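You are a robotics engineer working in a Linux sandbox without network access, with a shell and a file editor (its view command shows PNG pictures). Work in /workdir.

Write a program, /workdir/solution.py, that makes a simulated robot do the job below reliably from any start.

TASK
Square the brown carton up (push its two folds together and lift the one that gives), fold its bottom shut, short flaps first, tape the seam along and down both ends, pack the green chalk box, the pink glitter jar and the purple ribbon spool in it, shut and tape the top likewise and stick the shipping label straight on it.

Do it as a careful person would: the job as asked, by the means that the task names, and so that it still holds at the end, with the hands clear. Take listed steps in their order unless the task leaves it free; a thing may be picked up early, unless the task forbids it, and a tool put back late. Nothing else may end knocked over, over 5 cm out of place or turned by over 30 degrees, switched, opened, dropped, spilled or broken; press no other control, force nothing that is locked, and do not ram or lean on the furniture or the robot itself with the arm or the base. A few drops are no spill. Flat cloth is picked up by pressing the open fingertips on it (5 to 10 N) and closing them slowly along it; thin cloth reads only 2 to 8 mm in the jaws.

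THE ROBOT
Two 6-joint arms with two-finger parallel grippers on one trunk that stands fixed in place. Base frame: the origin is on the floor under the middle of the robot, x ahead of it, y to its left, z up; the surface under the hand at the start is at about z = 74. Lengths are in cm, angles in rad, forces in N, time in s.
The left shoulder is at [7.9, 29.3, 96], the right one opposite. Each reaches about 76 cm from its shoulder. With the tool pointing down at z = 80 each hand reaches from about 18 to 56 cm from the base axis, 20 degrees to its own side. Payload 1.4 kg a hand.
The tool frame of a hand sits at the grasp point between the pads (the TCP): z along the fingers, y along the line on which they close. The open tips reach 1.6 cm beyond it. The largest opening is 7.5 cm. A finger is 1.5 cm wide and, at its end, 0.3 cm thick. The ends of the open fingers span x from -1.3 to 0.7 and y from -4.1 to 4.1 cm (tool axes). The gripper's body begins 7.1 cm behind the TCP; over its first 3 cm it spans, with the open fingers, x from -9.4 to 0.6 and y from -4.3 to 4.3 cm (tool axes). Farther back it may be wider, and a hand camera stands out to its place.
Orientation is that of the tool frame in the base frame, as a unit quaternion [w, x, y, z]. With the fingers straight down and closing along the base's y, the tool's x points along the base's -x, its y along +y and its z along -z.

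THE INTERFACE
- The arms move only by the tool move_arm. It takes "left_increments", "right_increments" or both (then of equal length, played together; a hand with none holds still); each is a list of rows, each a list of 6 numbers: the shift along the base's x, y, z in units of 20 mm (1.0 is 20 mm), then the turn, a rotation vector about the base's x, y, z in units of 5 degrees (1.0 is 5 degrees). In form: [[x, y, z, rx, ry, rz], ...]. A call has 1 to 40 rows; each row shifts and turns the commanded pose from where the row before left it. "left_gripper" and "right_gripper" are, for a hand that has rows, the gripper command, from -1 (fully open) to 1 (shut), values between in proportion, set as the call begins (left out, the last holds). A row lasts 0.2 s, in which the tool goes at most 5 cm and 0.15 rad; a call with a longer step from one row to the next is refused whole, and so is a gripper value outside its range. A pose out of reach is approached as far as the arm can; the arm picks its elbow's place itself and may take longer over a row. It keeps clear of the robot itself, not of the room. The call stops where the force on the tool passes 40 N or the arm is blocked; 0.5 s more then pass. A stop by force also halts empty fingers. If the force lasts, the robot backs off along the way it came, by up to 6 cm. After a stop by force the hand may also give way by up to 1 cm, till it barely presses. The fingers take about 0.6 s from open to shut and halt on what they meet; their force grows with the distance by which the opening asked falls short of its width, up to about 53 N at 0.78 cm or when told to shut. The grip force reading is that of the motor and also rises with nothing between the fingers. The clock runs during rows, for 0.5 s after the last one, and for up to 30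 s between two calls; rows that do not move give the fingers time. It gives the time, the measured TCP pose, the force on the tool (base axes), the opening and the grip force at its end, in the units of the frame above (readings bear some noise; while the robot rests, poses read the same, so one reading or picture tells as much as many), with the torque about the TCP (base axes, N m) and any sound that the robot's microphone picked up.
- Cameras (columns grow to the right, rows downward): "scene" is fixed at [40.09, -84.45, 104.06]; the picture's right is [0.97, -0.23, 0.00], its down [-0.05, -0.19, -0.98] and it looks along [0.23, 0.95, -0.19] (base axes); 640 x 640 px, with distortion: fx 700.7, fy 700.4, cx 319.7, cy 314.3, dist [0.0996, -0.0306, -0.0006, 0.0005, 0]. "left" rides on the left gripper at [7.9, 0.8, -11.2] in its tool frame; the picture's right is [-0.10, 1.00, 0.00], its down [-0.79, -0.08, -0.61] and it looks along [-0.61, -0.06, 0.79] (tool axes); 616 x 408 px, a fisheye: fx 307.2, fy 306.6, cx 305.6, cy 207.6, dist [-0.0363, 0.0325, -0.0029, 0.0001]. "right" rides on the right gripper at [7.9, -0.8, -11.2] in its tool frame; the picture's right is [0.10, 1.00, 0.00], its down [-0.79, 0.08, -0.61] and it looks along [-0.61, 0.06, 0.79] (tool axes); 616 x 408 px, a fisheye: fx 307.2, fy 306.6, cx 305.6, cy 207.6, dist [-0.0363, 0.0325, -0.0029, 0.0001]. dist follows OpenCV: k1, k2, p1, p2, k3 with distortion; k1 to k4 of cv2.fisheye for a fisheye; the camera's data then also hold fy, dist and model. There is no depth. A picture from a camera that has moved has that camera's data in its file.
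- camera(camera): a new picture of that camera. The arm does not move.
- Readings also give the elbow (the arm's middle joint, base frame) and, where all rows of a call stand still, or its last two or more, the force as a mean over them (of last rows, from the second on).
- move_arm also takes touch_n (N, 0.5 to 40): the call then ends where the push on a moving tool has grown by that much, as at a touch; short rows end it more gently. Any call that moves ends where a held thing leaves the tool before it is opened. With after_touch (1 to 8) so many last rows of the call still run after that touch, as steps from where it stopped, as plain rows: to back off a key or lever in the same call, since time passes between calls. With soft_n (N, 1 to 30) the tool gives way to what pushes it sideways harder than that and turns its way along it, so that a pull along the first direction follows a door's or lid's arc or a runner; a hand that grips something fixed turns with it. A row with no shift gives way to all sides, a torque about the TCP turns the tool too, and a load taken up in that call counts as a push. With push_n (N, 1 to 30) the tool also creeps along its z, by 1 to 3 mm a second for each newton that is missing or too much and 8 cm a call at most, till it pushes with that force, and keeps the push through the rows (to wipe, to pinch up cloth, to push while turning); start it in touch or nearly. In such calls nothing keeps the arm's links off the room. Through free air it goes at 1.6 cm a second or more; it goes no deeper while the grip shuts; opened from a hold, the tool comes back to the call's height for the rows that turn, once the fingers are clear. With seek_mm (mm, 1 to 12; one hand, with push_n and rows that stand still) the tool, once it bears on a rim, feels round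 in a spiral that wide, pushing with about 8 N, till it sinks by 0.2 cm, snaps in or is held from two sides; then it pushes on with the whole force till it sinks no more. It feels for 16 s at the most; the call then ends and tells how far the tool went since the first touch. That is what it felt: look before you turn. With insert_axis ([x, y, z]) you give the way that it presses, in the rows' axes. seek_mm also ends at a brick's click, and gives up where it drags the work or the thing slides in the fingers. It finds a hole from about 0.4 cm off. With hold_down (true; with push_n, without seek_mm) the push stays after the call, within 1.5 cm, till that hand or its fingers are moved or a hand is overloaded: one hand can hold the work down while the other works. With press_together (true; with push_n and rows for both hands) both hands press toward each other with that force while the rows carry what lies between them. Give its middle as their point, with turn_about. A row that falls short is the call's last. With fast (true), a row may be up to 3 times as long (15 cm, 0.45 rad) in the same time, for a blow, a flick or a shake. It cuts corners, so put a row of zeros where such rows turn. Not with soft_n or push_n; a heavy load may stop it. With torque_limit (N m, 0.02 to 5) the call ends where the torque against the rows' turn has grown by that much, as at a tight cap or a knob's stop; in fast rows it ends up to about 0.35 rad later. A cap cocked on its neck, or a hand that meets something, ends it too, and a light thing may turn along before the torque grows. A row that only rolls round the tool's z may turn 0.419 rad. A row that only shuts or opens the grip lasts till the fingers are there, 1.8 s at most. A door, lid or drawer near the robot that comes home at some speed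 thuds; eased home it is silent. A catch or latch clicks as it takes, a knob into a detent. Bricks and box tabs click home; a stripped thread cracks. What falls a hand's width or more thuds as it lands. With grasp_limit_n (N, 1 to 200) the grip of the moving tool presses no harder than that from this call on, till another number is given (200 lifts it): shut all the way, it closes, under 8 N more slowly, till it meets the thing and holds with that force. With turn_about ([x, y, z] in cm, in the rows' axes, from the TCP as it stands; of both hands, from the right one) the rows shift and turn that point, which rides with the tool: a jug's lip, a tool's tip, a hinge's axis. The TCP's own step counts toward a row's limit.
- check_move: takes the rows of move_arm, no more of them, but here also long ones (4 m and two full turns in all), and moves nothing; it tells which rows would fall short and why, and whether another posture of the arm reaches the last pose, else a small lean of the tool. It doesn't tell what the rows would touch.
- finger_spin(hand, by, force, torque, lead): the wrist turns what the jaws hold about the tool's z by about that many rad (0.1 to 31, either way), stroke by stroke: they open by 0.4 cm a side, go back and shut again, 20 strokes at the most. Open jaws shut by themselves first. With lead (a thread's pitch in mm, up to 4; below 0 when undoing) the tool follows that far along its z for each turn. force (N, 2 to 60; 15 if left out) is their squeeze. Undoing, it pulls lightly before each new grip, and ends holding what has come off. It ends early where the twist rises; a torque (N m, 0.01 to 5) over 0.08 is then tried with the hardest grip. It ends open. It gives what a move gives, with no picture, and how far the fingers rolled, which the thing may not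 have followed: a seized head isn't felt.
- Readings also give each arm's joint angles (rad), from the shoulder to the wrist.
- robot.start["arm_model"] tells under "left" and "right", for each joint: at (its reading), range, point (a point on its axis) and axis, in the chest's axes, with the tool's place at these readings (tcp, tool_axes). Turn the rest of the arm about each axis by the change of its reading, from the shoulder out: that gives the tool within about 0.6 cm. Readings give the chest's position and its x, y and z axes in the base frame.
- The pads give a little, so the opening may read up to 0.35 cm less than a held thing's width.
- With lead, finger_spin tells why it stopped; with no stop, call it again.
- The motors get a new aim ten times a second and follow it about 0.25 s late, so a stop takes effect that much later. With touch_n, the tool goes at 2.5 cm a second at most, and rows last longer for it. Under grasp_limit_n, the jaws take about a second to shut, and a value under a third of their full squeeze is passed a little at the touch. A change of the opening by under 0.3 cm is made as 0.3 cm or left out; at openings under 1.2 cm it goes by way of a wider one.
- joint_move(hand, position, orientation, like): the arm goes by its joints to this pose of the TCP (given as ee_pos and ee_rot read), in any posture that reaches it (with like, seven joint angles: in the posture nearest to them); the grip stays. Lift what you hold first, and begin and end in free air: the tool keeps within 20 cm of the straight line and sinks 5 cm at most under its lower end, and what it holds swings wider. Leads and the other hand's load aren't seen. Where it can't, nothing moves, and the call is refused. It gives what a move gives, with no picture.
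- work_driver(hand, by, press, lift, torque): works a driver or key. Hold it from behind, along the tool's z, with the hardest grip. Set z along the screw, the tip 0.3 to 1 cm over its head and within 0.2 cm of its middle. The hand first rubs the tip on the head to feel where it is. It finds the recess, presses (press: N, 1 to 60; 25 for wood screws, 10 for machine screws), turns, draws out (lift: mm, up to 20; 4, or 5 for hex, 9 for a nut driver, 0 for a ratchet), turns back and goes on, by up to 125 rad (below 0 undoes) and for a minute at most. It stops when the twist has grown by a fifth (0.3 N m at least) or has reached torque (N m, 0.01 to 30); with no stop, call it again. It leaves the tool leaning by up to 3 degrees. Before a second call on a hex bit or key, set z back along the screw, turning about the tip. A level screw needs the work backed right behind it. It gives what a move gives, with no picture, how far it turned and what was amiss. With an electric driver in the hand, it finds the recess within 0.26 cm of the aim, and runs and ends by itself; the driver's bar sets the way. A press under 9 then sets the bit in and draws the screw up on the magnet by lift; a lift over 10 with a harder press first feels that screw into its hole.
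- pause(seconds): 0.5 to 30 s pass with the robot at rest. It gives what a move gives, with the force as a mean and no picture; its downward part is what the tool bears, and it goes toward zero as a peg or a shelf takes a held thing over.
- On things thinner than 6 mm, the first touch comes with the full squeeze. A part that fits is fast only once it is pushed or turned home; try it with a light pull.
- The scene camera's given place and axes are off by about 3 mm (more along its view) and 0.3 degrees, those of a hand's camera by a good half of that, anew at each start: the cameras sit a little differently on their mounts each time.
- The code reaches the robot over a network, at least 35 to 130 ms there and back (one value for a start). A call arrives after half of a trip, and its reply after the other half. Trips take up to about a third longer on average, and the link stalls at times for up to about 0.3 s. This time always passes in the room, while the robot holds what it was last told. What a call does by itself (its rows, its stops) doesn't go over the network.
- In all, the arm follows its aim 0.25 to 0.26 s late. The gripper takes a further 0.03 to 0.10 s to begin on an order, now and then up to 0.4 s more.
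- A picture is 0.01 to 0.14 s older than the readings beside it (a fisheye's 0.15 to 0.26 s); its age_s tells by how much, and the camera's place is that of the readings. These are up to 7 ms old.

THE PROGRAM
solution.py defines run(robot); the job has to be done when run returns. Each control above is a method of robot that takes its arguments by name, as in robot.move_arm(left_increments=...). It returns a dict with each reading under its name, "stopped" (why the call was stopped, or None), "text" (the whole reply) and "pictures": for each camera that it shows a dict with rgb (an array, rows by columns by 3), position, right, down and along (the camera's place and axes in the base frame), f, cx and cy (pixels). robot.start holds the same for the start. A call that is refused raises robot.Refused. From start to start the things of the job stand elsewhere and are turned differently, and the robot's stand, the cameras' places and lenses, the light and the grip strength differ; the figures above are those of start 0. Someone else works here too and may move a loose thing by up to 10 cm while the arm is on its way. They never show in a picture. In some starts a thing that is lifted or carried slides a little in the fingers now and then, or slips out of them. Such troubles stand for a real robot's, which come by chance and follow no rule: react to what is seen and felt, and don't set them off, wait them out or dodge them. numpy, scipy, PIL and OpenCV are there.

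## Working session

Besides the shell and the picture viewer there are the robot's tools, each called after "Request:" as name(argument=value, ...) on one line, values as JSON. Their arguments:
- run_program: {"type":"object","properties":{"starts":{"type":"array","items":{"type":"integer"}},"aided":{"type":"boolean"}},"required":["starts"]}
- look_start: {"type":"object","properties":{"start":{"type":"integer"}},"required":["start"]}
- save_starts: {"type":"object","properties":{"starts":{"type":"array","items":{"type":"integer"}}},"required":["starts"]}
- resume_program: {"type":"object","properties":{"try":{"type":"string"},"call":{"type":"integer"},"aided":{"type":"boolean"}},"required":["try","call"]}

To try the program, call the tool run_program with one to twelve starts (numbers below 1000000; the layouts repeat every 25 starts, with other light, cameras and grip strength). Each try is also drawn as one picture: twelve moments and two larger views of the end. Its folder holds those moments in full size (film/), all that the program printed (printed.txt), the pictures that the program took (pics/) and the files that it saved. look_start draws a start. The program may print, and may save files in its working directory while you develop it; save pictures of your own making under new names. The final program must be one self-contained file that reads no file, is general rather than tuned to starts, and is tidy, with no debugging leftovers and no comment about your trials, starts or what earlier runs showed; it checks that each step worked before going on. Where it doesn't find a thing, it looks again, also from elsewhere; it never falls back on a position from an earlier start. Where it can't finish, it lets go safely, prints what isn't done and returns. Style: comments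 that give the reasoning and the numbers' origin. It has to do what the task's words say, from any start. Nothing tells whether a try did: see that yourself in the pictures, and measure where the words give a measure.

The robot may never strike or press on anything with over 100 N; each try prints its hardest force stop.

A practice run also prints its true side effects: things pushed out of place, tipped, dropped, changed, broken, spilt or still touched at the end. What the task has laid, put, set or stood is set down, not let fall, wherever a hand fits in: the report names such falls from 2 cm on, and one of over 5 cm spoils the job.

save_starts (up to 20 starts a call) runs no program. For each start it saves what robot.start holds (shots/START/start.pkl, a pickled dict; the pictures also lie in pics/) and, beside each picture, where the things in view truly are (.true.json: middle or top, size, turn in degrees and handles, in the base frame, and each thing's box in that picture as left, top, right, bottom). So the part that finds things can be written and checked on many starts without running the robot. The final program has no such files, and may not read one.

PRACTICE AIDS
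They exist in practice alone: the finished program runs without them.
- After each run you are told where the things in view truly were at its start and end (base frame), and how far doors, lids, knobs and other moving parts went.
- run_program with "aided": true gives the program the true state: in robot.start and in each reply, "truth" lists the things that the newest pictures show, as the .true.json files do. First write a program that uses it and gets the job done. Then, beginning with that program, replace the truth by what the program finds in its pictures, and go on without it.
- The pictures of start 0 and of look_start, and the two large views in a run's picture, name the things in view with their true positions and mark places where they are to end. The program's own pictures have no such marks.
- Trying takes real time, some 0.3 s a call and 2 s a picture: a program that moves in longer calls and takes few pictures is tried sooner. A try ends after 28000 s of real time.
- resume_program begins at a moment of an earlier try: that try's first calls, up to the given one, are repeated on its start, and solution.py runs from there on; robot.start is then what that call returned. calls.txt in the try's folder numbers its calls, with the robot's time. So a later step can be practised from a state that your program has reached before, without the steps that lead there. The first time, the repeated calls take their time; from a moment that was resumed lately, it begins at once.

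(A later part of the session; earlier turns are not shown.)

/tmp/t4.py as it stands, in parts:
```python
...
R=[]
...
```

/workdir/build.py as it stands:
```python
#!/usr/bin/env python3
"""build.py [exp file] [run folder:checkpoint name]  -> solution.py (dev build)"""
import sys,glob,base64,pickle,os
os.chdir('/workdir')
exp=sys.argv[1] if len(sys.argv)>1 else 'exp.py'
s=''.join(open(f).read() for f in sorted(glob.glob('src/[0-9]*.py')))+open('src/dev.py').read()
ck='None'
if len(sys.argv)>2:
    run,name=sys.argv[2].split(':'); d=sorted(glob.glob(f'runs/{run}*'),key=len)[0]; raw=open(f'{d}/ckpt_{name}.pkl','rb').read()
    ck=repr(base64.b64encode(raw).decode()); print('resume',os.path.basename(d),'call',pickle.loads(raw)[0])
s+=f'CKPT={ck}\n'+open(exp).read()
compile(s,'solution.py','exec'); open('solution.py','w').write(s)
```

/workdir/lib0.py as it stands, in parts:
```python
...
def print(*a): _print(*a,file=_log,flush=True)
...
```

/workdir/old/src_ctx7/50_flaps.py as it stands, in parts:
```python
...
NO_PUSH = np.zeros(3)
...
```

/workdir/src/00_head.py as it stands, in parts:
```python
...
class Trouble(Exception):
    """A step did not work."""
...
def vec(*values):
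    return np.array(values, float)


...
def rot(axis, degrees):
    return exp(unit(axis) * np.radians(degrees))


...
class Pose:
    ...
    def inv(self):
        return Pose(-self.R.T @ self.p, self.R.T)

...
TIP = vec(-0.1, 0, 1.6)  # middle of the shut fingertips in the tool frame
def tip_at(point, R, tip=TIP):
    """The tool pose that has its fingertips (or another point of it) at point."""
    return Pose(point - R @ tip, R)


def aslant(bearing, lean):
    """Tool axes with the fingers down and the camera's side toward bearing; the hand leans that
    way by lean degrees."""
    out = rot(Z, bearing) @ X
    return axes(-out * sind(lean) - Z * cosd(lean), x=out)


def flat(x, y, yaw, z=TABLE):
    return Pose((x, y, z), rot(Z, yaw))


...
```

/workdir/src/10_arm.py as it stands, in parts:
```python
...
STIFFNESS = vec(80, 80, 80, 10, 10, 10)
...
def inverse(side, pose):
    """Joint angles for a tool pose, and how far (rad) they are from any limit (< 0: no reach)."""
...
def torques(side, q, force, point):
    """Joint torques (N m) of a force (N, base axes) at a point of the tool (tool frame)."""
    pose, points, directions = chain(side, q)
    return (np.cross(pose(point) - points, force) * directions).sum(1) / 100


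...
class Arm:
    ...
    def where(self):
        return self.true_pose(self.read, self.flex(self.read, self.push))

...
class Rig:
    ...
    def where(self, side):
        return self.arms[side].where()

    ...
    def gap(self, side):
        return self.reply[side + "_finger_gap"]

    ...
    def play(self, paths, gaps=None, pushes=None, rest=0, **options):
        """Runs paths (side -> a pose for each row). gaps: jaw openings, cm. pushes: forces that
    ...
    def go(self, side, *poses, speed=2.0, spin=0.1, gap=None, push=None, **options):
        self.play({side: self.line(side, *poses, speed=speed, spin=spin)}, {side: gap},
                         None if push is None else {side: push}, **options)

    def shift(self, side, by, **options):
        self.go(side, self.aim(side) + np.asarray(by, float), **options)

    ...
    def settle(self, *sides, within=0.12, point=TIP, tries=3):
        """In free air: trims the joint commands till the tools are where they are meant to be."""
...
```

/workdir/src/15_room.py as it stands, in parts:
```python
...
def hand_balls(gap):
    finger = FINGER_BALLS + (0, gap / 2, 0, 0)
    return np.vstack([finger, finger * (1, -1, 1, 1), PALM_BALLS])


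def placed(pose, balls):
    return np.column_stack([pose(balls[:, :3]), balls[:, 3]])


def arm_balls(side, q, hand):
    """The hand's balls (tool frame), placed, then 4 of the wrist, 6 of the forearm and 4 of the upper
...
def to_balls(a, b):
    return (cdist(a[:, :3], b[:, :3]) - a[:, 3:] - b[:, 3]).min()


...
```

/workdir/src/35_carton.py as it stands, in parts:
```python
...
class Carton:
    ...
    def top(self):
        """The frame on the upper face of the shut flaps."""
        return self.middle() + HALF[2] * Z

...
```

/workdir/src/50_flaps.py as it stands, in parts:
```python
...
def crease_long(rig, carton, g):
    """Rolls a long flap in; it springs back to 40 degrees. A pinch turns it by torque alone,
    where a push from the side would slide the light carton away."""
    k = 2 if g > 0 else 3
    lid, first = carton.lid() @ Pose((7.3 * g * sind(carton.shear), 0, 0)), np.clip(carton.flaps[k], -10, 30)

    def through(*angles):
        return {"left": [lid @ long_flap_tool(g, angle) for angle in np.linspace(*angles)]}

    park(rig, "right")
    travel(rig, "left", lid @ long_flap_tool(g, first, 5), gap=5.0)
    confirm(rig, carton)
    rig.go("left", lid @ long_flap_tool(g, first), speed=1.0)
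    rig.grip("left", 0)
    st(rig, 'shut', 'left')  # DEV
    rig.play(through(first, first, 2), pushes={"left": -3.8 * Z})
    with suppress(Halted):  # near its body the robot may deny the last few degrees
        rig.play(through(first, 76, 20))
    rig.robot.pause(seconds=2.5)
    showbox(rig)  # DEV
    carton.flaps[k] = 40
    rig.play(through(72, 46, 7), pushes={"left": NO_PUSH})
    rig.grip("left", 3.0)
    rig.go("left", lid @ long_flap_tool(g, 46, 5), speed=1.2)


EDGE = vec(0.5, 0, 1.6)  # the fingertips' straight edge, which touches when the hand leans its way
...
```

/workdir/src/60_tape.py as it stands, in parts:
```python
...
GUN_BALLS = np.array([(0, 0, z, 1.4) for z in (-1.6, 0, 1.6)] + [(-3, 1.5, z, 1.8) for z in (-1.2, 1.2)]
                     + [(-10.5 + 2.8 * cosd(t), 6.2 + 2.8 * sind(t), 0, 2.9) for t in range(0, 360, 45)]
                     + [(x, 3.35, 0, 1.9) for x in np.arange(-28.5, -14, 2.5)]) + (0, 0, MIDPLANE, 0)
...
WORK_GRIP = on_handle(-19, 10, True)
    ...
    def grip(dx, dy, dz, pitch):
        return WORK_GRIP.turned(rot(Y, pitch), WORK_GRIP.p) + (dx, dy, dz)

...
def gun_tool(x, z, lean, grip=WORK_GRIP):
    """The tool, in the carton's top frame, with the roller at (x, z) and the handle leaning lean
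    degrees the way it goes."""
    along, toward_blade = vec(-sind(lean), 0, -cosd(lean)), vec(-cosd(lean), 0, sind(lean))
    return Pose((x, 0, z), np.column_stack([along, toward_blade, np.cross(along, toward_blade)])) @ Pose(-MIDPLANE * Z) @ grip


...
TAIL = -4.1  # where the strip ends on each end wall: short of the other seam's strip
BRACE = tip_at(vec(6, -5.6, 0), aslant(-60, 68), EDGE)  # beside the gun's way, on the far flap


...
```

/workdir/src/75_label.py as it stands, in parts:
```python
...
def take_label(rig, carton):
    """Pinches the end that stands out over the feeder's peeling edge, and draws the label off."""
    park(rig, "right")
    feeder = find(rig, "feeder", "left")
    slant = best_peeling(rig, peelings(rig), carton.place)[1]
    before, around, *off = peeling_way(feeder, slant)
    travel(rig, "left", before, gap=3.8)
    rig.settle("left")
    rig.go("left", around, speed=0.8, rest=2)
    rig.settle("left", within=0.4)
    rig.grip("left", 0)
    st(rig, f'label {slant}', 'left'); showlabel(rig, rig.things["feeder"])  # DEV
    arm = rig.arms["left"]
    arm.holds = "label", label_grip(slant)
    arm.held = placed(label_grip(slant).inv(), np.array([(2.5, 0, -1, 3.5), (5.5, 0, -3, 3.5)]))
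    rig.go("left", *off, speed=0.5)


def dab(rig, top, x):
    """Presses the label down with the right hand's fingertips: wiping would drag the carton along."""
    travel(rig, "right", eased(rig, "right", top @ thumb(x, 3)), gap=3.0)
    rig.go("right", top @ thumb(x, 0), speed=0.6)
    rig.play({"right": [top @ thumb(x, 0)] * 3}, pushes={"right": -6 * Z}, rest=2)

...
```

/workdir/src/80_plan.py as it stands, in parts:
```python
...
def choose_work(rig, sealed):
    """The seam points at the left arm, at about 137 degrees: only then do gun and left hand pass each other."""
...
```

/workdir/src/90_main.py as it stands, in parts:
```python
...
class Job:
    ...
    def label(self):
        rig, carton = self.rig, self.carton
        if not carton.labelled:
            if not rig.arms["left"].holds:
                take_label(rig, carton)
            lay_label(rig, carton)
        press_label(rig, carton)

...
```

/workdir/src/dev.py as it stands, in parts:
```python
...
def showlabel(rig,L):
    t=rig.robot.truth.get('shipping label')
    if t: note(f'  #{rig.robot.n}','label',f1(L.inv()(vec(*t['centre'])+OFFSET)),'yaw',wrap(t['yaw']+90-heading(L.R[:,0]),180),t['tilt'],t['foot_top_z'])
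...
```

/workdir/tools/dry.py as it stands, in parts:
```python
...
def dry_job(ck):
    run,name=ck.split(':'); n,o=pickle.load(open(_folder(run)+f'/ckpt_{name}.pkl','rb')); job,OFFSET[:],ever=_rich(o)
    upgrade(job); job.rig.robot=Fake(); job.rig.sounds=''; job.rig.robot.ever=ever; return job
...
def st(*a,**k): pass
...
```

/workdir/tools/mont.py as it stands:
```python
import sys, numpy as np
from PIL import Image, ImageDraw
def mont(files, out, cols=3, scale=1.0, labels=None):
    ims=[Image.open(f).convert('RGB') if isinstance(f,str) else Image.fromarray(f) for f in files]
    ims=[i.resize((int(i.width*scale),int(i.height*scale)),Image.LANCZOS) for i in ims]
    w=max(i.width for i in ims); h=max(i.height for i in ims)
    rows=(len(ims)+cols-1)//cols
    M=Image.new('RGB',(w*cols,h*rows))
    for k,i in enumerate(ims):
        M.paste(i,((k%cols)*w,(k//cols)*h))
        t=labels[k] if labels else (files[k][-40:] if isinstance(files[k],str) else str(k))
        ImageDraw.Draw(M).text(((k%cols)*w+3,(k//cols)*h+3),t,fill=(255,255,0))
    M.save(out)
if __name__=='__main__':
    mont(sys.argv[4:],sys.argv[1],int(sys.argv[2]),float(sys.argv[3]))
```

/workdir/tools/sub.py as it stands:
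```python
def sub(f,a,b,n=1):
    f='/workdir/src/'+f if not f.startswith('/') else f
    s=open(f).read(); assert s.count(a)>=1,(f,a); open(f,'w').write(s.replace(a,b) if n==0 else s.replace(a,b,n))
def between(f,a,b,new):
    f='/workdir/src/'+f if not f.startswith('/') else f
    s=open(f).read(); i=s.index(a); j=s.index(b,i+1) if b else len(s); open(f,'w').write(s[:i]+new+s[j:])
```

```bash
cd /workdir && cat > /tmp/a.py <<'E'
exec(open('/workdir/tools/dry.py').read())
job=dry_job('109_start168:8'); rig=job.rig
res={}
for place,sealed in ((flat(50,-14.5,137),1),(flat(51,-17,141),1),(flat(49,-16,134),1),(flat(46.5,-13,137),0),(flat(47,-15,141),0)):
  c=Carton(place); c.lying,c.sealed=False,bool(sealed); top=c.top()
  gunb=np.vstack([hand_balls(2.2), placed(WORK_GRIP.inv(), GUN_BALLS)])
  path=[(-4,1.2,-10),(0,1.2,8),(2,1.2,20),(5,1.2,37),(8.5,1.2,55),(11.5,1.2,55),(11.5,-1.5,55),(11.5,TAIL,55),(11.5,TAIL,27),(11.5,TAIL,10),(14.5,TAIL,27),(15.5,3,27)]
  Rb=[arm_balls('right',inverse('right',top@gun_tool(*a))[0],gunb) for a in path]
  for key in product((-60,-55,-50,-45),(68,64,60),(0,-20,-35,-50,30)):
    b,lean,roll=key
    p=top@tip_at(vec(6,-5.6,0),aslant(b,lean)@rot(Z,roll),EDGE); q,m=inverse('left',p); A=arm_balls('left',q,hand_balls(0))
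    m=min(m,inverse('left',p+3*Z)[1])
    d=min(to_balls(A,r) for r in Rb); dg=min(to_balls(A[20:],r) for r in Rb)
    e=max(np.abs(torques('left',q,-9.5*Z+f*top.R[:,0],TIP)/STIFFNESS)[3:5].max() for f in (0,3))
    res.setdefault(key,[]).append((m,d,dg,(A[:,2]-A[:,3]).min()-top.p[2]+10.55,e))
for k,v in res.items():
    v=np.array(v)
    if v[:,3].min()>7.9 or k==(-60,68,0): print(k,'m %.2f arms %.1f palm %.1f low %.1f'%tuple(v[:,:4].min(0)),'e',np.round(v[:,4],3))
E
python3 /tmp/a.py
```

```text
(-60, 68, 0) m 0.32 arms 2.2 palm 3.9 low 6.1 e [0.1 0.1 0.1 0.1 0.1]
(-60, 68, -50) m -0.04 arms 2.7 palm 6.1 low 8.8 e [0.1 0.1 0.1 0.1 0.1]
(-60, 64, -35) m -0.01 arms 2.4 palm 5.4 low 8.6 e [0.1 0.1 0.1 0.1 0.1]
(-60, 64, -50) m -0.10 arms 2.5 palm 5.7 low 9.8 e [0.1 0.1 0.1 0.1 0.1]
(-60, 64, 30) m 0.40 arms 1.9 palm 2.3 low 8.2 e [0.1 0.2 0.1 0.1 0.2]
(-60, 60, 0) m 0.19 arms 2.0 palm 2.6 low 8.3 e [0.1 0.1 0.1 0.1 0.1]
(-60, 60, -20) m 0.03 arms 2.2 palm 3.9 low 8.8 e [0.1 0.1 0.1 0.1 0.1]
(-60, 60, -35) m -0.07 arms 2.3 palm 5.0 low 9.6 e [0.1 0.1 0.1 0.1 0.1]
(-60, 60, -50) m -0.15 arms 2.4 palm 5.3 low 10.3 e [0.1 0.1 0.1 0.1 0.1]
(-60, 60, 30) m 0.38 arms 1.3 palm 1.8 low 9.3 e [0.1 0.2 0.1 0.1 0.2]
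(-55, 68, -50) m 0.22 arms 2.7 palm 6.2 low 8.8 e [0.1 0.1 0.1 0.1 0.1]
(-55, 64, -35) m 0.22 arms 2.5 palm 5.5 low 8.6 e [0.1 0.1 0.1 0.1 0.1]
(-55, 64, -50) m 0.14 arms 2.7 palm 5.8 low 9.9 e [0.1 0.1 0.1 0.1 0.1]
(-55, 64, 30) m 0.50 arms 1.3 palm 1.6 low 8.2 e [0.2 0.2 0.1 0.2 0.2]
(-55, 60, 0) m 0.40 arms 2.0 palm 2.2 low 8.3 e [0.1 0.2 0.1 0.1 0.2]
(-55, 60, -20) m 0.24 arms 2.2 palm 3.7 low 8.8 e [0.1 0.1 0.1 0.1 0.1]
(-55, 60, -35) m 0.14 arms 2.4 palm 5.1 low 9.6 e [0.1 0.1 0.1 0.1 0.1]
(-55, 60, -50) m 0.07 arms 2.6 palm 5.4 low 10.4 e [0.1 0.1 0.1 0.1 0.1]
(-55, 60, 30) m 0.54 arms 0.8 palm 1.1 low 9.3 e [0.2 0.2 0.1 0.2 0.2]
(-50, 68, -50) m 0.45 arms 2.7 palm 5.8 low 8.8 e [0.1 0.1 0.1 0.1 0.1]
(-50, 64, -35) m 0.43 arms 2.5 palm 5.1 low 8.6 e [0.1 0.1 0.1 0.1 0.1]
(-50, 64, -50) m 0.36 arms 2.7 palm 5.4 low 9.9 e [0.1 0.1 0.1 0.1 0.1]
(-50, 64, 30) m 0.56 arms 0.7 palm 0.8 low 8.2 e [0.2 0.2 0.2 0.2 0.2]
(-50, 60, 0) m 0.58 arms 1.8 palm 1.8 low 8.3 e [0.1 0.2 0.1 0.1 0.2]
(-50, 60, -20) m 0.43 arms 2.2 palm 3.5 low 8.8 e [0.1 0.2 0.1 0.1 0.2]
(-50, 60, -35) m 0.34 arms 2.4 palm 4.7 low 9.6 e [0.1 0.1 0.1 0.1 0.1]
(-50, 60, -50) m 0.27 arms 2.6 palm 5.0 low 10.4 e [0.1 0.1 0.1 0.1 0.1]
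(-50, 60, 30) m 0.62 arms 0.3 palm 0.3 low 9.3 e [0.2 0.2 0.2 0.2 0.2]
(-45, 68, -50) m 0.53 arms 2.7 palm 5.3 low 8.8 e [0.1 0.2 0.1 0.1 0.2]
(-45, 64, -35) m 0.59 arms 2.6 palm 4.6 low 8.6 e [0.1 0.2 0.1 0.1 0.2]
(-45, 64, -50) m 0.56 arms 2.7 palm 5.0 low 9.9 e [0.1 0.1 0.1 0.1 0.1]
(-45, 64, 30) m 0.63 arms 0.0 palm 0.0 low 8.2 e [0.2 0.2 0.2 0.2 0.2]
(-45, 60, 0) m 0.67 arms 1.4 palm 1.4 low 8.3 e [0.2 0.2 0.2 0.2 0.2]
(-45, 60, -20) m 0.61 arms 2.3 palm 3.3 low 8.8 e [0.1 0.2 0.1 0.1 0.2]
(-45, 60, -35) m 0.52 arms 2.5 palm 4.2 low 9.6 e [0.1 0.2 0.1 0.1 0.2]
(-45, 60, -50) m 0.47 arms 2.6 palm 4.6 low 10.4 e [0.1 0.1 0.1 0.1 0.1]
(-45, 60, 30) m 0.68 arms -0.4 palm -0.4 low 9.3 e [0.2 0.2 0.2 0.2 0.2]
```

```bash
cd /workdir && sed -i 's/for key in product.*/for key in ((-60,68,0),(-52,64,-50),(-50,64,-50),(-50,60,-50),(-55,64,-50),(-50,64,-60)):/; s/np.round(v\[:,4\],3)/(v[:,4]*1000).round().astype(int)/' /tmp/a.py && python3 /tmp/a.py; cat src/40_box.py
```

```text
(-60, 68, 0) m 0.32 arms 2.2 palm 3.9 low 6.1 e [127 138 131 127 138]
(-52, 64, -50) m 0.27 arms 2.7 palm 5.6 low 9.9 e [122 127 125 121 127]
(-50, 64, -50) m 0.36 arms 2.7 palm 5.4 low 9.9 e [117 134 120 117 134]
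(-50, 60, -50) m 0.27 arms 2.6 palm 5.0 low 10.4 e [116 133 119 116 133]
(-55, 64, -50) m 0.14 arms 2.7 palm 5.8 low 9.9 e [128 117 131 128 117]
(-50, 64, -60) m 0.33 arms 2.7 palm 5.7 low 10.3 e [121 128 124 121 128]


# ---------------------------------------------------------------- moving the carton

# Side, splay and flip, as for pinch; in all of them the wide side of the palm is clear of the carton.
FLAP_PINCHES = ([("left", splay, 1) for splay in (120, 130, 135)] + [("right", splay, -1) for splay in (55, 85, 105)]
                + [("right", splay, 1) for splay in (80, 100, 120)])


def pinch(pitch, splay, flip):
    """Tool pose, about the lying carton's middle, that pinches the upper long flap halfway along,
    the fingers pitch degrees off the flap's plane and splay degrees off the crease."""
    lean = vec(0, -cosd(pitch), -sind(pitch))
    return Pose(vec(0, CREASE, 7.15) - 3.5 * lean, axes(X * cosd(splay) + lean * sind(splay), y=flip * np.cross(lean, X)))


def standing_way(rig, carton, place):
    """How a hand takes the lying carton by a flap and stands it on its far end at place: the side
    and the tool's poses, or None. No wrist can turn all of the quarter turn, so the flap bends a
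    little at the start. Hanging from it, the carton sags by some 16 degrees; it lands on its near
    edge and is tipped upright over that, which takes the hand farther."""
    lying, foot = carton.middle(), HALF[2] if carton.sealed else OPEN_HALF
    stood, sag = place @ Pose(R=rot(X, 90)) + foot * Z, (foot + CREASE + 3.5) * sind(16) * place.R[:, 1]
    corners = np.array([(0, y, z) for y in (-foot, OPEN_HALF) for z in (-HALF[1], HALF[1])])

    def tilted(angle):
        return stood.turned(rot(place.R[:, 0], angle - 90), place(HALF[1] * Y))

    def fits(side, pose):
        return rig.margin(side, pose) > 0.06 and from_trunk(arm_balls(side, inverse(side, pose)[0], hand_balls(6))[:-8]) > 1.0

    options = []
    for side, *grasp in FLAP_PINCHES:
        low = next((p for p in range(20, 50, 3) if all(fits(side, lying @ pinch(p, *grasp) + (back * lying.R[:, 1] - 1.8 * Z)) for back in (0, 7))), 0)
        high = next((p for p in range(90, 60, -2) if fits(side, tilted(p) @ pinch(0, *grasp) + (sag + 4 * Z))
                     and fits(side, stood @ pinch(p - 90, *grasp) + 4 * Z)), 0)
        if low and high:
            options.append((2 * high - low, low, high, side, grasp))
    for _, low, high, side, grasp in sorted(options, reverse=True):
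        first, level, lift = lying @ pinch(low, *grasp), (0.6 - 3.5 * sind(low)) * Z, []
        for t in np.linspace(0, 1, 21)[1:]:
            pose = lying.toward(tilted(high) + sag, t)
            pose += (TABLE + 4.0 * min(1, 2 * t) - pose(corners)[:, 2].min()) * Z
            lift.append(pose @ pinch(low * max(0, 1 - 1.5 * t) ** 1.5, *grasp))
        if all(rig.margin(side, pose) > 0.02 for pose in lift):
            note("  stand", low, high, side, grasp)  # DEV
            return side, [first + (7 * lying.R[:, 1] + level), first + level, first + Z, *lift,
                          tilted(high) @ pinch(0, *grasp), stood @ pinch(high - 90, *grasp)]
    return None


def stand_up(rig, carton, places):
    """Stands the carton up at the first of the places that a hand can manage."""
    for place in places:
        if way := standing_way(rig, carton, place):
            break
    else:
        raise Trouble("no hand can stand the carton up")
    side, (before, around, shut, *lift, on_edge, stood) = way
    park(rig, OTHER[side])
    travel(rig, side, before, gap=6.0)
    confirm(rig, carton)
    rig.go(side, around, speed=1.2)
    rig.go(side, shut, speed=0.6, gap=0, rest=1)
    st(rig, 'shut', side)  # DEV
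    carton.expect(place=place, lying=False)
    rig.play({side: lift})
    rig.go(side, on_edge, stood, speed=0.7)
    rig.grip(side, 4)
    rig.shift(side, -2 * stood.R[:, 2], speed=1)
    rise(rig, side, 7, speed=1.2)


def flap_grips(height):
    """Pinches, in the standing carton's frame, of the near long flap whose crease is at that height."""
    return [Pose((x, 7.15, height + FLAP - 2.3), aslant(bearing, lean)) for lean in (0, 10, -10, 20, -20) for x in (0, -4, 4) for bearing in (0, 180)]


def carry_carton(rig, carton, goal):
    """Pinches the near long flap of the open carton and takes the carton toward goal, as far as the
    wrist can turn, with its far edge just trailing on the table."""
    park(rig, "left")
    for part in (1, 0.6, 0.35):
        way = [carton.place.toward(goal, t) for t in np.linspace(0, part, 16)]
        score, grip = max(((min(0.8, ease(rig, "right", [pose @ grip for pose in way[::5]], 5, ["carton"])), grip)
                           for grip in flap_grips(carton.lid().p[2] - TABLE)), key=lambda option: option[0])
        if score > 0.3:
            break
    else:
        raise Trouble("the right hand cannot reach the carton's flap")
    travel(rig, "right", eased(rig, "right", way[0] @ grip + 6 * Z), gap=5.0)
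    confirm(rig, carton)
    rig.go("right", way[0] @ grip, speed=1.2)
    rig.grip("right", 0)
    carton.expect(place=way[-1])
    rig.play({"right": [pose @ grip + 0.8 * Z for pose in way] + [way[-1] @ grip]})
    rig.grip("right", 4.0)
    rise(rig, "right", 6)


def pivot_grip(side, lying, out=0.0):
    """Tool pose, about a point of an end wall, that touches it with one corner of one fingertip;
    the finger's edges stand off by some 20 degrees, or a crease would catch on them."""
    splay, pitch, roll, tip = ((72, 30, 30, (0.7, -2.3, 1.6)) if side == "right" else
                               (29, 120, 148, (-1.3, -2.3, 1.6)) if lying else (29, 90, 212, (-1.3, 2.3, 1.6)))
    inward = -SIDES[side] * X
    fingers = inward * cosd(splay) - (Y * cosd(pitch) + Z * sind(pitch)) * sind(splay)
    return tip_at(-(HALF[0] + out) * inward, axes(fingers, x=inward) @ rot(Z, roll), vec(*tip))


def turning_way(carton, goal):
    """Where the line between the two pivots is as the carton is taken, lifted and set down at goal.
    The pivots lie to the robot's side of its middle, so that its weight turns it."""
    hold, foot = (vec(3.4, 0), -HALF[[2, 1]]) if carton.lying else (vec(4.5, -0.5), -vec(HALF[1], OPEN_HALF))
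    first = carton.middle() @ Pose((0, *hold))
    high = TABLE + np.hypot(*(hold - foot)) + 1.2
    last = goal @ Pose((0, -hold[1], hold[0] - foot[0] - 0.3))
    return first, first + (high - first.p[2]) * Z, last + (high - last.p[2]) * Z, last


def quarter_turn(rig, carton, goal):
    """Lifts the carton between two fingertips set on its end walls: it swings a quarter turn,
    top away from the robot, and is set down so. Two fingers a side would bind and slip."""
    (first, high, over, last), lying = turning_way(carton, goal), carton.lying

    def carry(pose, speed, squeeze=6.0, rest=0):
        ends = {side: pose @ pivot_grip(side, lying, -0.3) for side in SIDES}
        count = int(np.linalg.norm(ends["left"].p - rig.aim("left").p) / speed) + 3
        rig.play({side: [rig.aim(side).toward(ends[side], (k + 1) / count) for k in range(count)] for side in SIDES},
                 pushes={side: squeeze * (0.08 * Z - g * pose.R[:, 0]) for side, g in SIDES.items()}, rest=rest)
        showpivots(rig, pose)  # DEV

    for side in SIDES:
        travel(rig, side, first @ pivot_grip(side, lying, 3), gap=4.0)
    confirm(rig, carton)
    carry(first, 0.5, 0)
    carry(first, 0.5)
    carton.expect(place=goal, lying=not lying, flaps=np.zeros(4), taped=False, sealed=True)
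    carry(high, 0.4, rest=4)
    carry(over, 0.8)
    carry(last, 0.4)
    carry(last, 0.5, 0)
    rig.play({side: rig.line(side, last @ pivot_grip(side, lying, 3), speed=0.7) for side in SIDES})
```

```bash
cd /workdir && sed -n '/===== 6/,/===== 7/p' runs/109_start161/log.txt | cut -c1-200 | head -50
```

```text
===== 6 turn it over
  confirm [ 0.3 -0.2  0.7] 0.94 0.93
  #358 z 85.6 box 0.1 -4.6 0.5 yaw 0 tilt -180 l in box 11.2 -8.4 2.8 lag 0.1 -0.1 -0.2 r in box -10.3 -4.7 0.8 lag -0.1 0.0 -0.3
  #359 z 85.6 box 0.2 -4.6 0.6 yaw 0 tilt -180 l in box 11.3 -8.2 2.9 lag 0.1 -0.3 -0.3 r in box -10.2 -4.8 0.9 lag -0.0 0.1 -0.2
  #360 z 91.8 box -0.6 -1.3 -6.0 yaw -1 tilt 95 l in box 11.4 -5.0 4.5 lag 0.3 -0.5 -1.2 r in box -10.2 -4.5 0.7 lag 0.1 -0.1 0.0
  STOP 361 stopped in row 12 (left hand): the arm was blocked (hand on something outside); the commanded pose is now the measured one
TROUBLE stopped in row 12 (left hand): the arm was blocked (hand on something outside); the commanded pose is now the measured one ['quarter_turn:carry(over, 0.8)', 'carry:rig.play({side: [rig.aim(sid
  catch up 368 left False [ 0.3 -0.4  0.7] [ 0.9 -1.5  0.3]
  #375 SEE 51.4 -14.6 134.2 L sh -2 (0 0 5 0) q 0.96 | err 0.1 -0.1 0.0 1 wall 89.6 B 90,90,90,90 T 0,0,1,1
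  confirm [ 0.2 -0.   0.3] 0.97 0.95
  #379 z 81.3 box 0.2 -3.6 0.0 yaw 1 tilt 90 l in box 10.2 0.2 3.5 lag 0.3 0.1 -0.2 r in box -10.2 0.5 4.0 lag -0.0 0.3 -0.4
  #380 z 81.3 box 0.2 -3.6 0.1 yaw 1 tilt 90 l in box 10.3 0.4 3.4 lag 0.4 -0.1 -0.3 r in box -10.2 0.5 4.0 lag -0.0 0.3 -0.4
  #381 z 86.6 box 0.0 0.8 -4.2 yaw 1 tilt -10 l in box 10.3 -0.2 3.8 lag 0.4 -0.0 -1.0 r in box -10.2 0.1 3.7 lag 0.1 0.1 -0.2
  #382 z 86.6 box 0.1 0.8 -4.3 yaw 1 tilt -10 l in box 10.2 -0.3 3.9 lag 0.5 -0.0 -1.0 r in box -10.2 0.1 3.8 lag 0.1 0.1 -0.1
  #383 z 82.4 box -0.0 0.1 -3.2 yaw 2 tilt 0 l in box 10.2 -0.3 3.3 lag 0.1 0.1 0.1 r in box -10.2 0.2 3.7 lag -0.2 -0.1 0.5
  #384 z 82.4 box 0.1 0.1 -3.1 yaw 2 tilt -0 l in box 10.2 0.0 3.0 lag 0.2 0.4 -0.1 r in box -10.2 0.2 3.5 lag -0.1 -0.1 0.4
  #390 SEE 46.4 -16.0 140.0 S sh -0 (0 0 0 5) q 0.94 | err -0.0 0.0 -0.1 -1 wall 89.6 B 90,90,-,90 T 0,0,1,1
CKPT 7 390 785.2
===== 7 pack it
```

```bash
cd /workdir && for s in 150 151 174; do sed -n '/===== 6/,/===== 7/p' runs/109_start$s/log.txt | cut -c1-200 | sed -n 4,6p; done; sed -n 110,299p src/10_arm.py
```

```text
  #324 z 85.6 box 0.3 -4.4 0.6 yaw -1 tilt 180 l in box 10.8 -8.2 2.9 lag 0.0 -0.3 -0.2 r in box -10.7 -4.2 0.8 lag -0.2 0.1 -0.1
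  #325 z 91.8 box -0.1 -0.4 -5.7 yaw -3 tilt 87 l in box 11.0 -4.1 4.5 lag 0.3 -0.5 -0.7 r in box -10.6 -4.5 0.1 lag 0.0 -0.1 0.2
  #326 z 91.8 box -0.3 -1.2 -5.4 yaw -4 tilt 97 l in box 10.9 -4.9 4.9 lag 0.2 -0.5 -0.6 r in box -10.5 -4.3 0.1 lag -0.0 0.2 0.3
  #378 z 85.6 box 0.2 -4.0 0.6 yaw 2 tilt 180 l in box 11.7 -7.5 2.8 lag 0.4 -0.2 -0.1 r in box -10.3 -4.3 0.9 lag -0.1 -0.0 -0.3
  #379 z 91.8 box -0.1 -0.8 -5.0 yaw 1 tilt 86 l in box 11.6 -2.5 4.4 lag 0.4 -0.3 -0.6 r in box -10.4 -4.3 1.0 lag -0.2 -0.2 -0.2
  #380 z 91.8 box -0.1 -0.7 -4.5 yaw 1 tilt 87 l in box 11.6 -2.5 4.5 lag 0.4 -0.1 -0.5 r in box -10.4 -4.1 1.0 lag -0.1 -0.0 0.5
  #322 z 85.6 box 0.4 -4.2 0.6 yaw 1 tilt 180 l in box 11.5 -7.6 3.3 lag 0.5 -0.2 -0.5 r in box -10.6 -4.5 0.9 lag -0.3 0.0 -0.3
  #323 z 91.8 box 0.1 -1.5 -4.6 yaw 0 tilt 98 l in box 11.4 -2.7 4.8 lag 0.3 -0.2 -0.6 r in box -10.6 -4.6 0.6 lag -0.4 -0.2 -0.1
  #324 z 91.8 box 0.1 -1.4 -4.3 yaw 0 tilt 97 l in box 11.4 -2.6 4.9 lag 0.3 -0.1 -0.5 r in box -10.7 -4.4 0.7 lag -0.5 -0.2 0.3

    def true_pose(self, q, flex, error=None):
        e = self.error if error is None else error
        return forward(self.side, q + e[:6] + flex) @ Pose(e[6:9], exp(e[9:12])) + e[12:]

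    def where(self):
        return self.true_pose(self.read, self.flex(self.read, self.push))

    def joints(self, pose, push=None):
        """The readings at which the tool is truly at pose, and their margin to the limits."""
        e = self.error
        q, margin = inverse(self.side, (pose + -e[12:]) @ Pose(e[6:9], exp(e[9:12])).inv())
        reach = margin if q[2] < FORE_BEND + 0.6 else 1.0
        q = q - e[:6] - self.flex(q, self.push if push is None else push)
        return q, min(reach, (q - LOW).min(), (HIGH - q).min())

    def command(self, q, push):
        """Joint commands that hold the readings q against friction and load."""
        return q + self.trim + (FRICTION * self.way - self.load(q, push)) / STIFFNESS


class Rig:
    """Moves both arms in true coordinates."""

    def __init__(self, robot):
        self.robot = robot
        self.arms = {side: Arm(side) for side in SIDES}
        self.things = {}  # name -> where each thing was last seen or put
        self.homes = {}  # name -> where a tool was first taken from
        self.room = {}  # name -> the block that it takes up
        self.greys = {}  # camera -> the table's colour in its last picture
        self.scene_error = Pose()  # where the fixed camera is, from where it is said to be
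        self.doubted = None  # the place that the fixed camera last said the carton had left
        self.sounds = ""  # all that the microphone has picked up
        self.take(robot.start)
        for side, arm in self.arms.items():
            arm.told, arm.aim = self.reading(side), arm.where()

    def reading(self, side):
        w, x, y, z = self.reply[side + "_ee_rot"]
        return Pose(self.reply[side + "_ee_pos"], Rotation.from_quat([x, y, z, w]).as_matrix())

    def take(self, reply):
        self.reply = reply
        self.sounds += " ".join(str(text) for name, text in reply.items() if "hear" in name)
        for side, arm in self.arms.items():
            arm.read = inverse(side, self.reading(side))[0]

    def where(self, side):
        return self.arms[side].where()

    def aim(self, side):
        return self.arms[side].aim

    def gap(self, side):
        return self.reply[side + "_finger_gap"]

    def margin(self, side, pose):
        return self.arms[side].joints(pose)[1]

    def play(self, paths, gaps=None, pushes=None, rest=0, **options):
        """Runs paths (side -> a pose for each row). gaps: jaw openings, cm. pushes: forces that
        the tools are to exert by the last row."""
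        count = max(len(path) for path in paths.values())
        told = {}
        for side, path in paths.items():
            arm = self.arms[side]
            first, last = arm.push, np.asarray((pushes or {}).get(side, arm.push), float)
            before, told[side] = arm.joints(arm.aim)[0], []
            for k in range(count + rest):
                push = first + (last - first) * min(1, (k + 1) / count)
                q, margin = arm.joints(path[min(k, len(path) - 1)], push)
                arm.sure &= margin > 0
                arm.way = np.clip(arm.way + (q - before) / 0.002, -1, 1)
                before = q
                told[side].append(forward(side, np.clip(arm.command(q, push), LOW + 0.015, HIGH - 0.015)))
            arm.aim, arm.push = path[-1], last
        self.send(told, gaps, **options)

    def send(self, told, gaps=None, **options):
        rows = {side: [] for side in told}
        for poses in zip(*told.values()):
            steps = {}
            for side, pose in zip(told, poses):
                arm = self.arms[side]
                steps[side] = np.r_[pose.p - arm.told.p, log(pose.R @ arm.told.R.T)]
                arm.told = pose
            # A row may go 5 cm and 0.15 rad at most; longer ones are split.
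            parts = max(int(max(np.linalg.norm(s[:3]) / 4.9, np.linalg.norm(s[3:]) / 0.148)) + 1
                        for s in steps.values())
            for side, step in steps.items():
                rows[side] += [(np.r_[step[:3] / 2, np.degrees(step[3:]) / 5] / parts).tolist()] * parts
        for first in range(0, len(rows[side]), 40):
            call = dict(options)
            for side in told:
                call[side + "_increments"] = rows[side][first:first + 40]
                if gaps and gaps.get(side) is not None:
                    call[side + "_gripper"] = float(np.clip(1 - 2 * gaps[side] / 7.5, -1, 1))
            self.take(self.robot.move_arm(**call))
            why = self.reply["stopped"] or " ".join(
                str(text) for name, text in self.reply.items() if "out of reach" in name)
            if why:
                # The robot has moved its commanded pose back to the tool; after a stop, in both arms.
                for side in SIDES if self.reply["stopped"] else told:
                    arm = self.arms[side]
                    arm.told, arm.trim, arm.way = self.reading(side), np.zeros(6), np.zeros(6)
                    arm.aim, arm.sure = arm.where(), False
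                raise Halted(why)

    def line(self, side, *poses, speed=2.0, spin=0.1, start=None):
        """Straight path through poses, at speed cm and spin rad a row."""
        path, a = [], start or self.aim(side)
        for b in poses:
            n = int(np.ceil(max(np.linalg.norm(b.p - a.p) / speed, np.linalg.norm(log(b.R @ a.R.T)) / spin, 1)))
            path += [a.toward(b, k / n) for k in range(1, n + 1)]
            a = b
        return path

    def swing(self, side, pose, speed=3.5, spin=0.13, start=None):
        """Path on which the joints turn evenly: it never leaves their ranges."""
        a, b = inverse(side, start or self.aim(side))[0], inverse(side, pose)[0]
        fine = [forward(side, a + (b - a) * t) for t in np.linspace(0, 1, 9)]
        n = 8 * max(max(np.linalg.norm(v.p - u.p) / speed, np.linalg.norm(log(v.R @ u.R.T)) / spin)
                    for u, v in zip(fine, fine[1:]))
        n = max(1, int(np.ceil(n)))
        return [forward(side, a + (b - a) * k / n) for k in range(1, n)] + [pose]

    def go(self, side, *poses, speed=2.0, spin=0.1, gap=None, push=None, **options):
        self.play({side: self.line(side, *poses, speed=speed, spin=spin)}, {side: gap},
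                         None if push is None else {side: push}, **options)

    def shift(self, side, by, **options):
        self.go(side, self.aim(side) + np.asarray(by, float), **options)

    def grip(self, side, gap, **options):
        """A row that does not move the arm at all lasts till the jaws are there."""
        self.send({side: [self.arms[side].told] * 3}, {side: gap}, **options)

    def lag(self, side, point=TIP):
        """How far a point of the tool is from where it is meant to be."""
        return self.where(side)(point) - self.aim(side)(point)

    def catch_up(self, side):
        """After a stop or at the end of its reach the robot changes its commanded pose and does not say
        to what. In free air that shows as a lag beyond what friction explains, and the record is made good."""
        arm = self.arms[side]
        meant, got = forward(side, arm.joints(arm.aim)[0]), self.reading(side)
        if not (alike(meant, got, 1.5, 5) if arm.sure else alike(meant, got, 0.5, 2.5)):
            note("  catch up", self.robot.n, side, arm.sure, got.p - meant.p, np.degrees(log(got.R @ meant.R.T)))  # DEV
            arm.told = Pose(arm.told.p + got.p - meant.p, got.R @ meant.R.T @ arm.told.R)
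            self.play({side: [arm.aim] * 3})
        arm.sure = True

    def settle(self, *sides, within=0.12, point=TIP, tries=3):
        """In free air: trims the joint commands till the tools are where they are meant to be."""
        for _ in range(tries):
            told = {}
            for side in sides:
                if np.linalg.norm(self.lag(side, point)) > within:
                    arm = self.arms[side]
                    q = arm.joints(arm.aim)[0]
                    miss = q - arm.read
                    way = np.where(np.abs(miss) > 0.0015, np.sign(miss), arm.way)
                    # A joint that must go on is told to go farther; one that must turn back
                    # has its friction fed the other way, and keeps half of what it overshot.
                    arm.trim += np.where(np.abs(miss) > 0.0015, np.where(way * arm.way > 0, 1.0, 0.3), 0) * miss
                    arm.way = way
                    told[side] = [forward(side, np.clip(arm.command(q, arm.push), LOW + 0.015, HIGH - 0.015))] * 2
            if not told:
                break
            self.send(told)

    def look(self, name):
        """A picture, with a hand camera's place made good by the arm's calibration."""
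        picture = self.robot.camera(camera=name)["pictures"][name]
        view = View(picture, self.arms.get(name), self.reading(name) if name in SIDES else None)
        if name not in SIDES:
            view.pose = view.pose @ self.scene_error
        for side, arm in self.arms.items():
            hand = placed(self.where(side), hand_balls(self.gap(side)))
            links, count = arm_balls(side, arm.read, np.zeros((0, 4))), len(FINGER_BALLS)
            view.hide([hand[:count], hand[count:2 * count], hand[2 * count:2 * count + 9]])
            view.hide([np.array([(6, 30 * SIDES[side], z, 5.5) for z in (90, 98)])])  # its turret
            if arm.holds and arm.holds[0] != "label":
                view.hide([placed(self.where(side), arm.held)])
            if side != name:
                view.hide([hand[2 * count:], links[:4], links[3:10], links[9:]])
        view.balance(self.greys.get(name))
        self.greys[name] = view.grey
        return view
```

```bash
cd /workdir; grep -n -B1 -A14 "def _send2" src/dev.py | cut -c1-220; grep -h "STOP" runs/10[49]_*/log.txt runs/098_*/log.txt | grep -v "stopped in" | sed -E 's/.*\(row [0-9]+: //; s/; short.*//' | sort | uniq -c
```

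```text
23-_send = Rig.send
24:def _send2(self, told, gaps=None, **o):
25-    try: _send(self, told, gaps, **o)
26-    except Halted as e: note('  STOP', self.robot.n, str(e)[:140]); raise
27-    finally:
28-        for s in told:
29-            e = (inverse(s, self.arms[s].told)[0] - self.arms[s].read)[:4]
30-            if np.abs(e).max() > 0.125: note('  ERR', self.robot.n, s, np.round(e, 3).tolist(), [f.name for f in traceback.extract_stack() if f.name not in ('play','_play2','_send2','send','go')][-1])
31-        snd = [str(v) for k, v in self.reply.items() if 'sound' in k or 'hear' in k]
32-        if snd and set(snd[0].split(', ')) - {'rip', 'snap'}: note('  SOUND', self.robot.n, snd)
33-Rig.send = _send2
34-_play = Rig.play
35-def _play2(self, paths, *a, **o):
36-    for s, P in paths.items():
37-        q, m = min((self.arms[s].joints(p) for p in P), key=lambda x: x[1])
38-        if m < 0.01: note('  !! margin', self.robot.n, s, m, q)
      3 joint 3 at its end (1 is at the shoulder)
      3 joint 4 at its end (1 is at the shoulder)
      4 joint 6 at its end (1 is at the shoulder)
      1 the arm can't take that pose from this posture
      1 the arm is stretched
     17 the arm would meet the other arm
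     22 the arm would meet the robot's body
```

```bash
cd /workdir && grep -n "Halted" src/*.py | cut -c1-150; cat > /tmp/e.py <<'E'
exec(open('/workdir/tools/sub.py').read())
sub('10_arm.py','''                    arm.aim, arm.sure = arm.where(), False
''','''                    arm.aim, arm.push, arm.sure = arm.where(), NO_PUSH, False
''')
sub('50_flaps.py','rig.play(through(72, 46, 7), pushes','rig.play(through(70, 46, 7), pushes')
sub('60_tape.py','''BRACE = tip_at(vec(6, -5.6, 0), aslant(-60, 68), EDGE)  # beside the gun's way, on the far flap
''','''# The left hand on the far flap, low beside the gun's way and rolled so that its camera passes over the feeder.
BRACE = tip_at(vec(6, -5.6, 0), aslant(-51, 64) @ rot(Z, -55), EDGE)
''')
sub('75_label.py','''    rig.grip("left", 0)
    st(rig, f'label {slant}', 'left'); showlabel(rig, rig.things["feeder"])  # DEV
''','''    rig.grip("left", 0)
    st(rig, f'label {slant}', 'left'); showlabel(rig, rig.things["feeder"])  # DEV
    for _ in range(3):
        if rig.gap("left") < 0.15:
            break
        # The fingers have caught the feeder's edge, which reads 0.35 cm, along with the label.
        rig.grip("left", 2.0)
        rig.shift("left", -0.6 * feeder.R[:, 0], speed=0.3, rest=2)
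        rig.grip("left", 0)
        st(rig, 'again', 'left'); showlabel(rig, rig.things["feeder"])  # DEV
    else:
        raise Trouble("the fingers catch on the feeder")
''')
E
python3 /tmp/e.py && cat > /tmp/a.py <<'E'
exec(open('/workdir/tools/dry.py').read())
for run in ('109_start168','109_start160','109_start165','109_start174','109_start156','109_start150','109_start171'):
    job=dry_job(run+':1'); rig=job.rig
    print(run); choose_work(rig,False); choose_work(rig,True)
E
./build.py && python3 /tmp/a.py
```

```text
src/00_head.py:26:class Halted(Trouble):
src/10_arm.py:217:                raise Halted(why)
src/15_room.py:146:        except Halted as why:
src/15_room.py:157:        with suppress(Halted):
src/15_room.py:167:    with suppress(Halted):
src/15_room.py:171:            with suppress(Halted):
src/50_flaps.py:109:    with suppress(Halted):  # near its body the robot may deny the last few degrees
src/dev.py:26:    except Halted as e: note('  STOP', self.robot.n, str(e)[:140]); raise
109_start168
  place to fold and tape [ 46.5 -13.  137. ] 1.04
  place to fold and tape [ 51. -16. 137.] 1.12
109_start160
  place to fold and tape [ 45.5 -13.  134. ] 1.11
  place to fold and tape [ 47.  -14.5 134. ] 0.16
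109_start165
  place to fold and tape [ 46.5 -13.  137. ] 1.12
  place to fold and tape [ 50.  -14.5 137. ] 1.2
109_start174
  place to fold and tape [ 46.5 -16.  137. ] 1.03
  place to fold and tape [ 50.  -14.5 134. ] 1.06
109_start156
  place to fold and tape [ 46.5 -13.  137. ] 1.04
  place to fold and tape [ 50.  -14.5 137. ] 1.2
109_start150
  place to fold and tape [ 46.5 -13.  137. ] 1.2
  place to fold and tape [ 50.  -17.5 137. ] 1.11
109_start171
  place to fold and tape [ 46.5 -13.  137. ] 1.12
  place to fold and tape [ 51. -16. 137.] 1.15
```

```bash
cd /workdir && cat > /tmp/e.py <<'E'
exec(open('/workdir/tools/sub.py').read())
between('75_label.py','    rig.go("left", around, speed=0.8, rest=2)\n','    arm = rig.arms["left"]\n    arm.holds = "label"','''    for back in (0, 0.6, 1.2):
        rig.go("left", around + -back * feeder.R[:, 0], speed=0.8, rest=2)
        rig.settle("left", within=0.4)
        rig.grip("left", 0)
        st(rig, f'label {slant}', 'left'); showlabel(rig, rig.things["feeder"])  # DEV
        if rig.gap("left") < 0.15:  # with the feeder's edge between them, the jaws read 0.35 cm
            break
        rig.grip("left", 2.5)
    else:
        raise Trouble("the fingers catch on the feeder")
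''')
E
python3 /tmp/e.py && sed -n '/^def take_label/,/^def dab/p' src/75_label.py && ./build.py && LAST=12 python3 tools/dryrun.py 109_start168:1 2>&1 | tail -12 | cut -c1-160
```

```text
def take_label(rig, carton):
    """Pinches the end that stands out over the feeder's peeling edge, and draws the label off."""
    park(rig, "right")
    feeder = find(rig, "feeder", "left")
    slant = best_peeling(rig, peelings(rig), carton.place)[1]
    before, around, *off = peeling_way(feeder, slant)
    travel(rig, "left", before, gap=3.8)
    rig.settle("left")
    for back in (0, 0.6, 1.2):
        rig.go("left", around + -back * feeder.R[:, 0], speed=0.8, rest=2)
        rig.settle("left", within=0.4)
        rig.grip("left", 0)
        st(rig, f'label {slant}', 'left'); showlabel(rig, rig.things["feeder"])  # DEV
        if rig.gap("left") < 0.15:  # with the feeder's edge between them, the jaws read 0.35 cm
            break
        rig.grip("left", 2.5)
    else:
        raise Trouble("the fingers catch on the feeder")
    arm = rig.arms["left"]
    arm.holds = "label", label_grip(slant)
    arm.held = placed(label_grip(slant).inv(), np.array([(2.5, 0, -1, 3.5), (5.5, 0, -3, 3.5)]))
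    rig.go("left", *off, speed=0.5)


def dab(rig, top, x):
  dry#282 fold_short:66  l m=1.00 arm=-0.9 r m=0.58 arm=-0.1
  dry#283 fold_short:66  l m=0.91 arm=-1.2 r m=0.62 arm=-0.3
  dry#284 fold_short:82  r m=0.60 arm=-1.1
  dry#285 fold_short:83  r m=0.33 arm=-0.4
-- tape its top 2396
   gun grip -19.0 3.4 2.5 10 eased by 0
  dry#342 roll:125  r m=0.43 arm=0.1
  dry#355 roll:125  l e=[0.0, -0.07, -0.04, -0.11]
  dry#356 roll:125  l e=[0.0, -0.07, -0.04, -0.11]
-- stick the label on 2864
TROUBLE the fingers catch on the feeder ['<module>', 'label', 'take_label']
time 42 rows 2941
```

```bash
cd /workdir && grep -n "GRIPGAP" tools/dryrun.py | cut -c1-220
```

```text
8:    GRIPGAP[side]=ITEMS[name][1] if name in ITEMS else 2.2 if name=='gun' else 0
33:    t=time.time(); print('==',k); ROWS[0]=0; GRIPGAP.clear()
```

```bash
cd /workdir && sed -i "s/^\(.*\)t=time.time(); print('==',k); ROWS\[0\]=0; GRIPGAP.clear()/&/" tools/dryrun.py && sed -n 33,50p tools/dryrun.py | cut -c1-200
```

```text
    t=time.time(); print('==',k); ROWS[0]=0; GRIPGAP.clear()
    if ':' in k: job=dry_job(k); rig=job.rig; first=int(k.split(':')[1])
    else: rig=_rich(pickle.load(open(f'/tmp/stock_{k}.pkl','rb'))); rig.robot=Fake(); rig.sounds=''; job=Job(rig); job.gun_home=rig.things['gun']; upgrade(job); first=1
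    try:
        for i in range(first,last):
            if last>3: print('--',STEPS[i][0],ROWS[0])
            STEPS[i][1](job)
    except Trouble as e: print('TROUBLE',e,[f.name for f in traceback.extract_tb(e.__traceback__)])
    print('time %.0f'%(time.time()-t),'rows',ROWS[0])
```

```bash
cd /workdir && sed -i "s/^            STEPS\[i\]\[1\](job)/            GRIPGAP.clear(); STEPS[i][1](job)/" tools/dryrun.py && LAST=12 python3 tools/dryrun.py 109_start168:8 2>&1 | tail -5 | cut -c1-160
```

```text
  dry#119 take_label:72  l m=0.28 label=0.5
  dry#121 take_label:84  l m=0.35 feeder=-6.4 label=-3.7
-- put the gun back 1150
   gun grip -22.0 3.4 2.5 40 eased by 0
time 6 rows 1230
```

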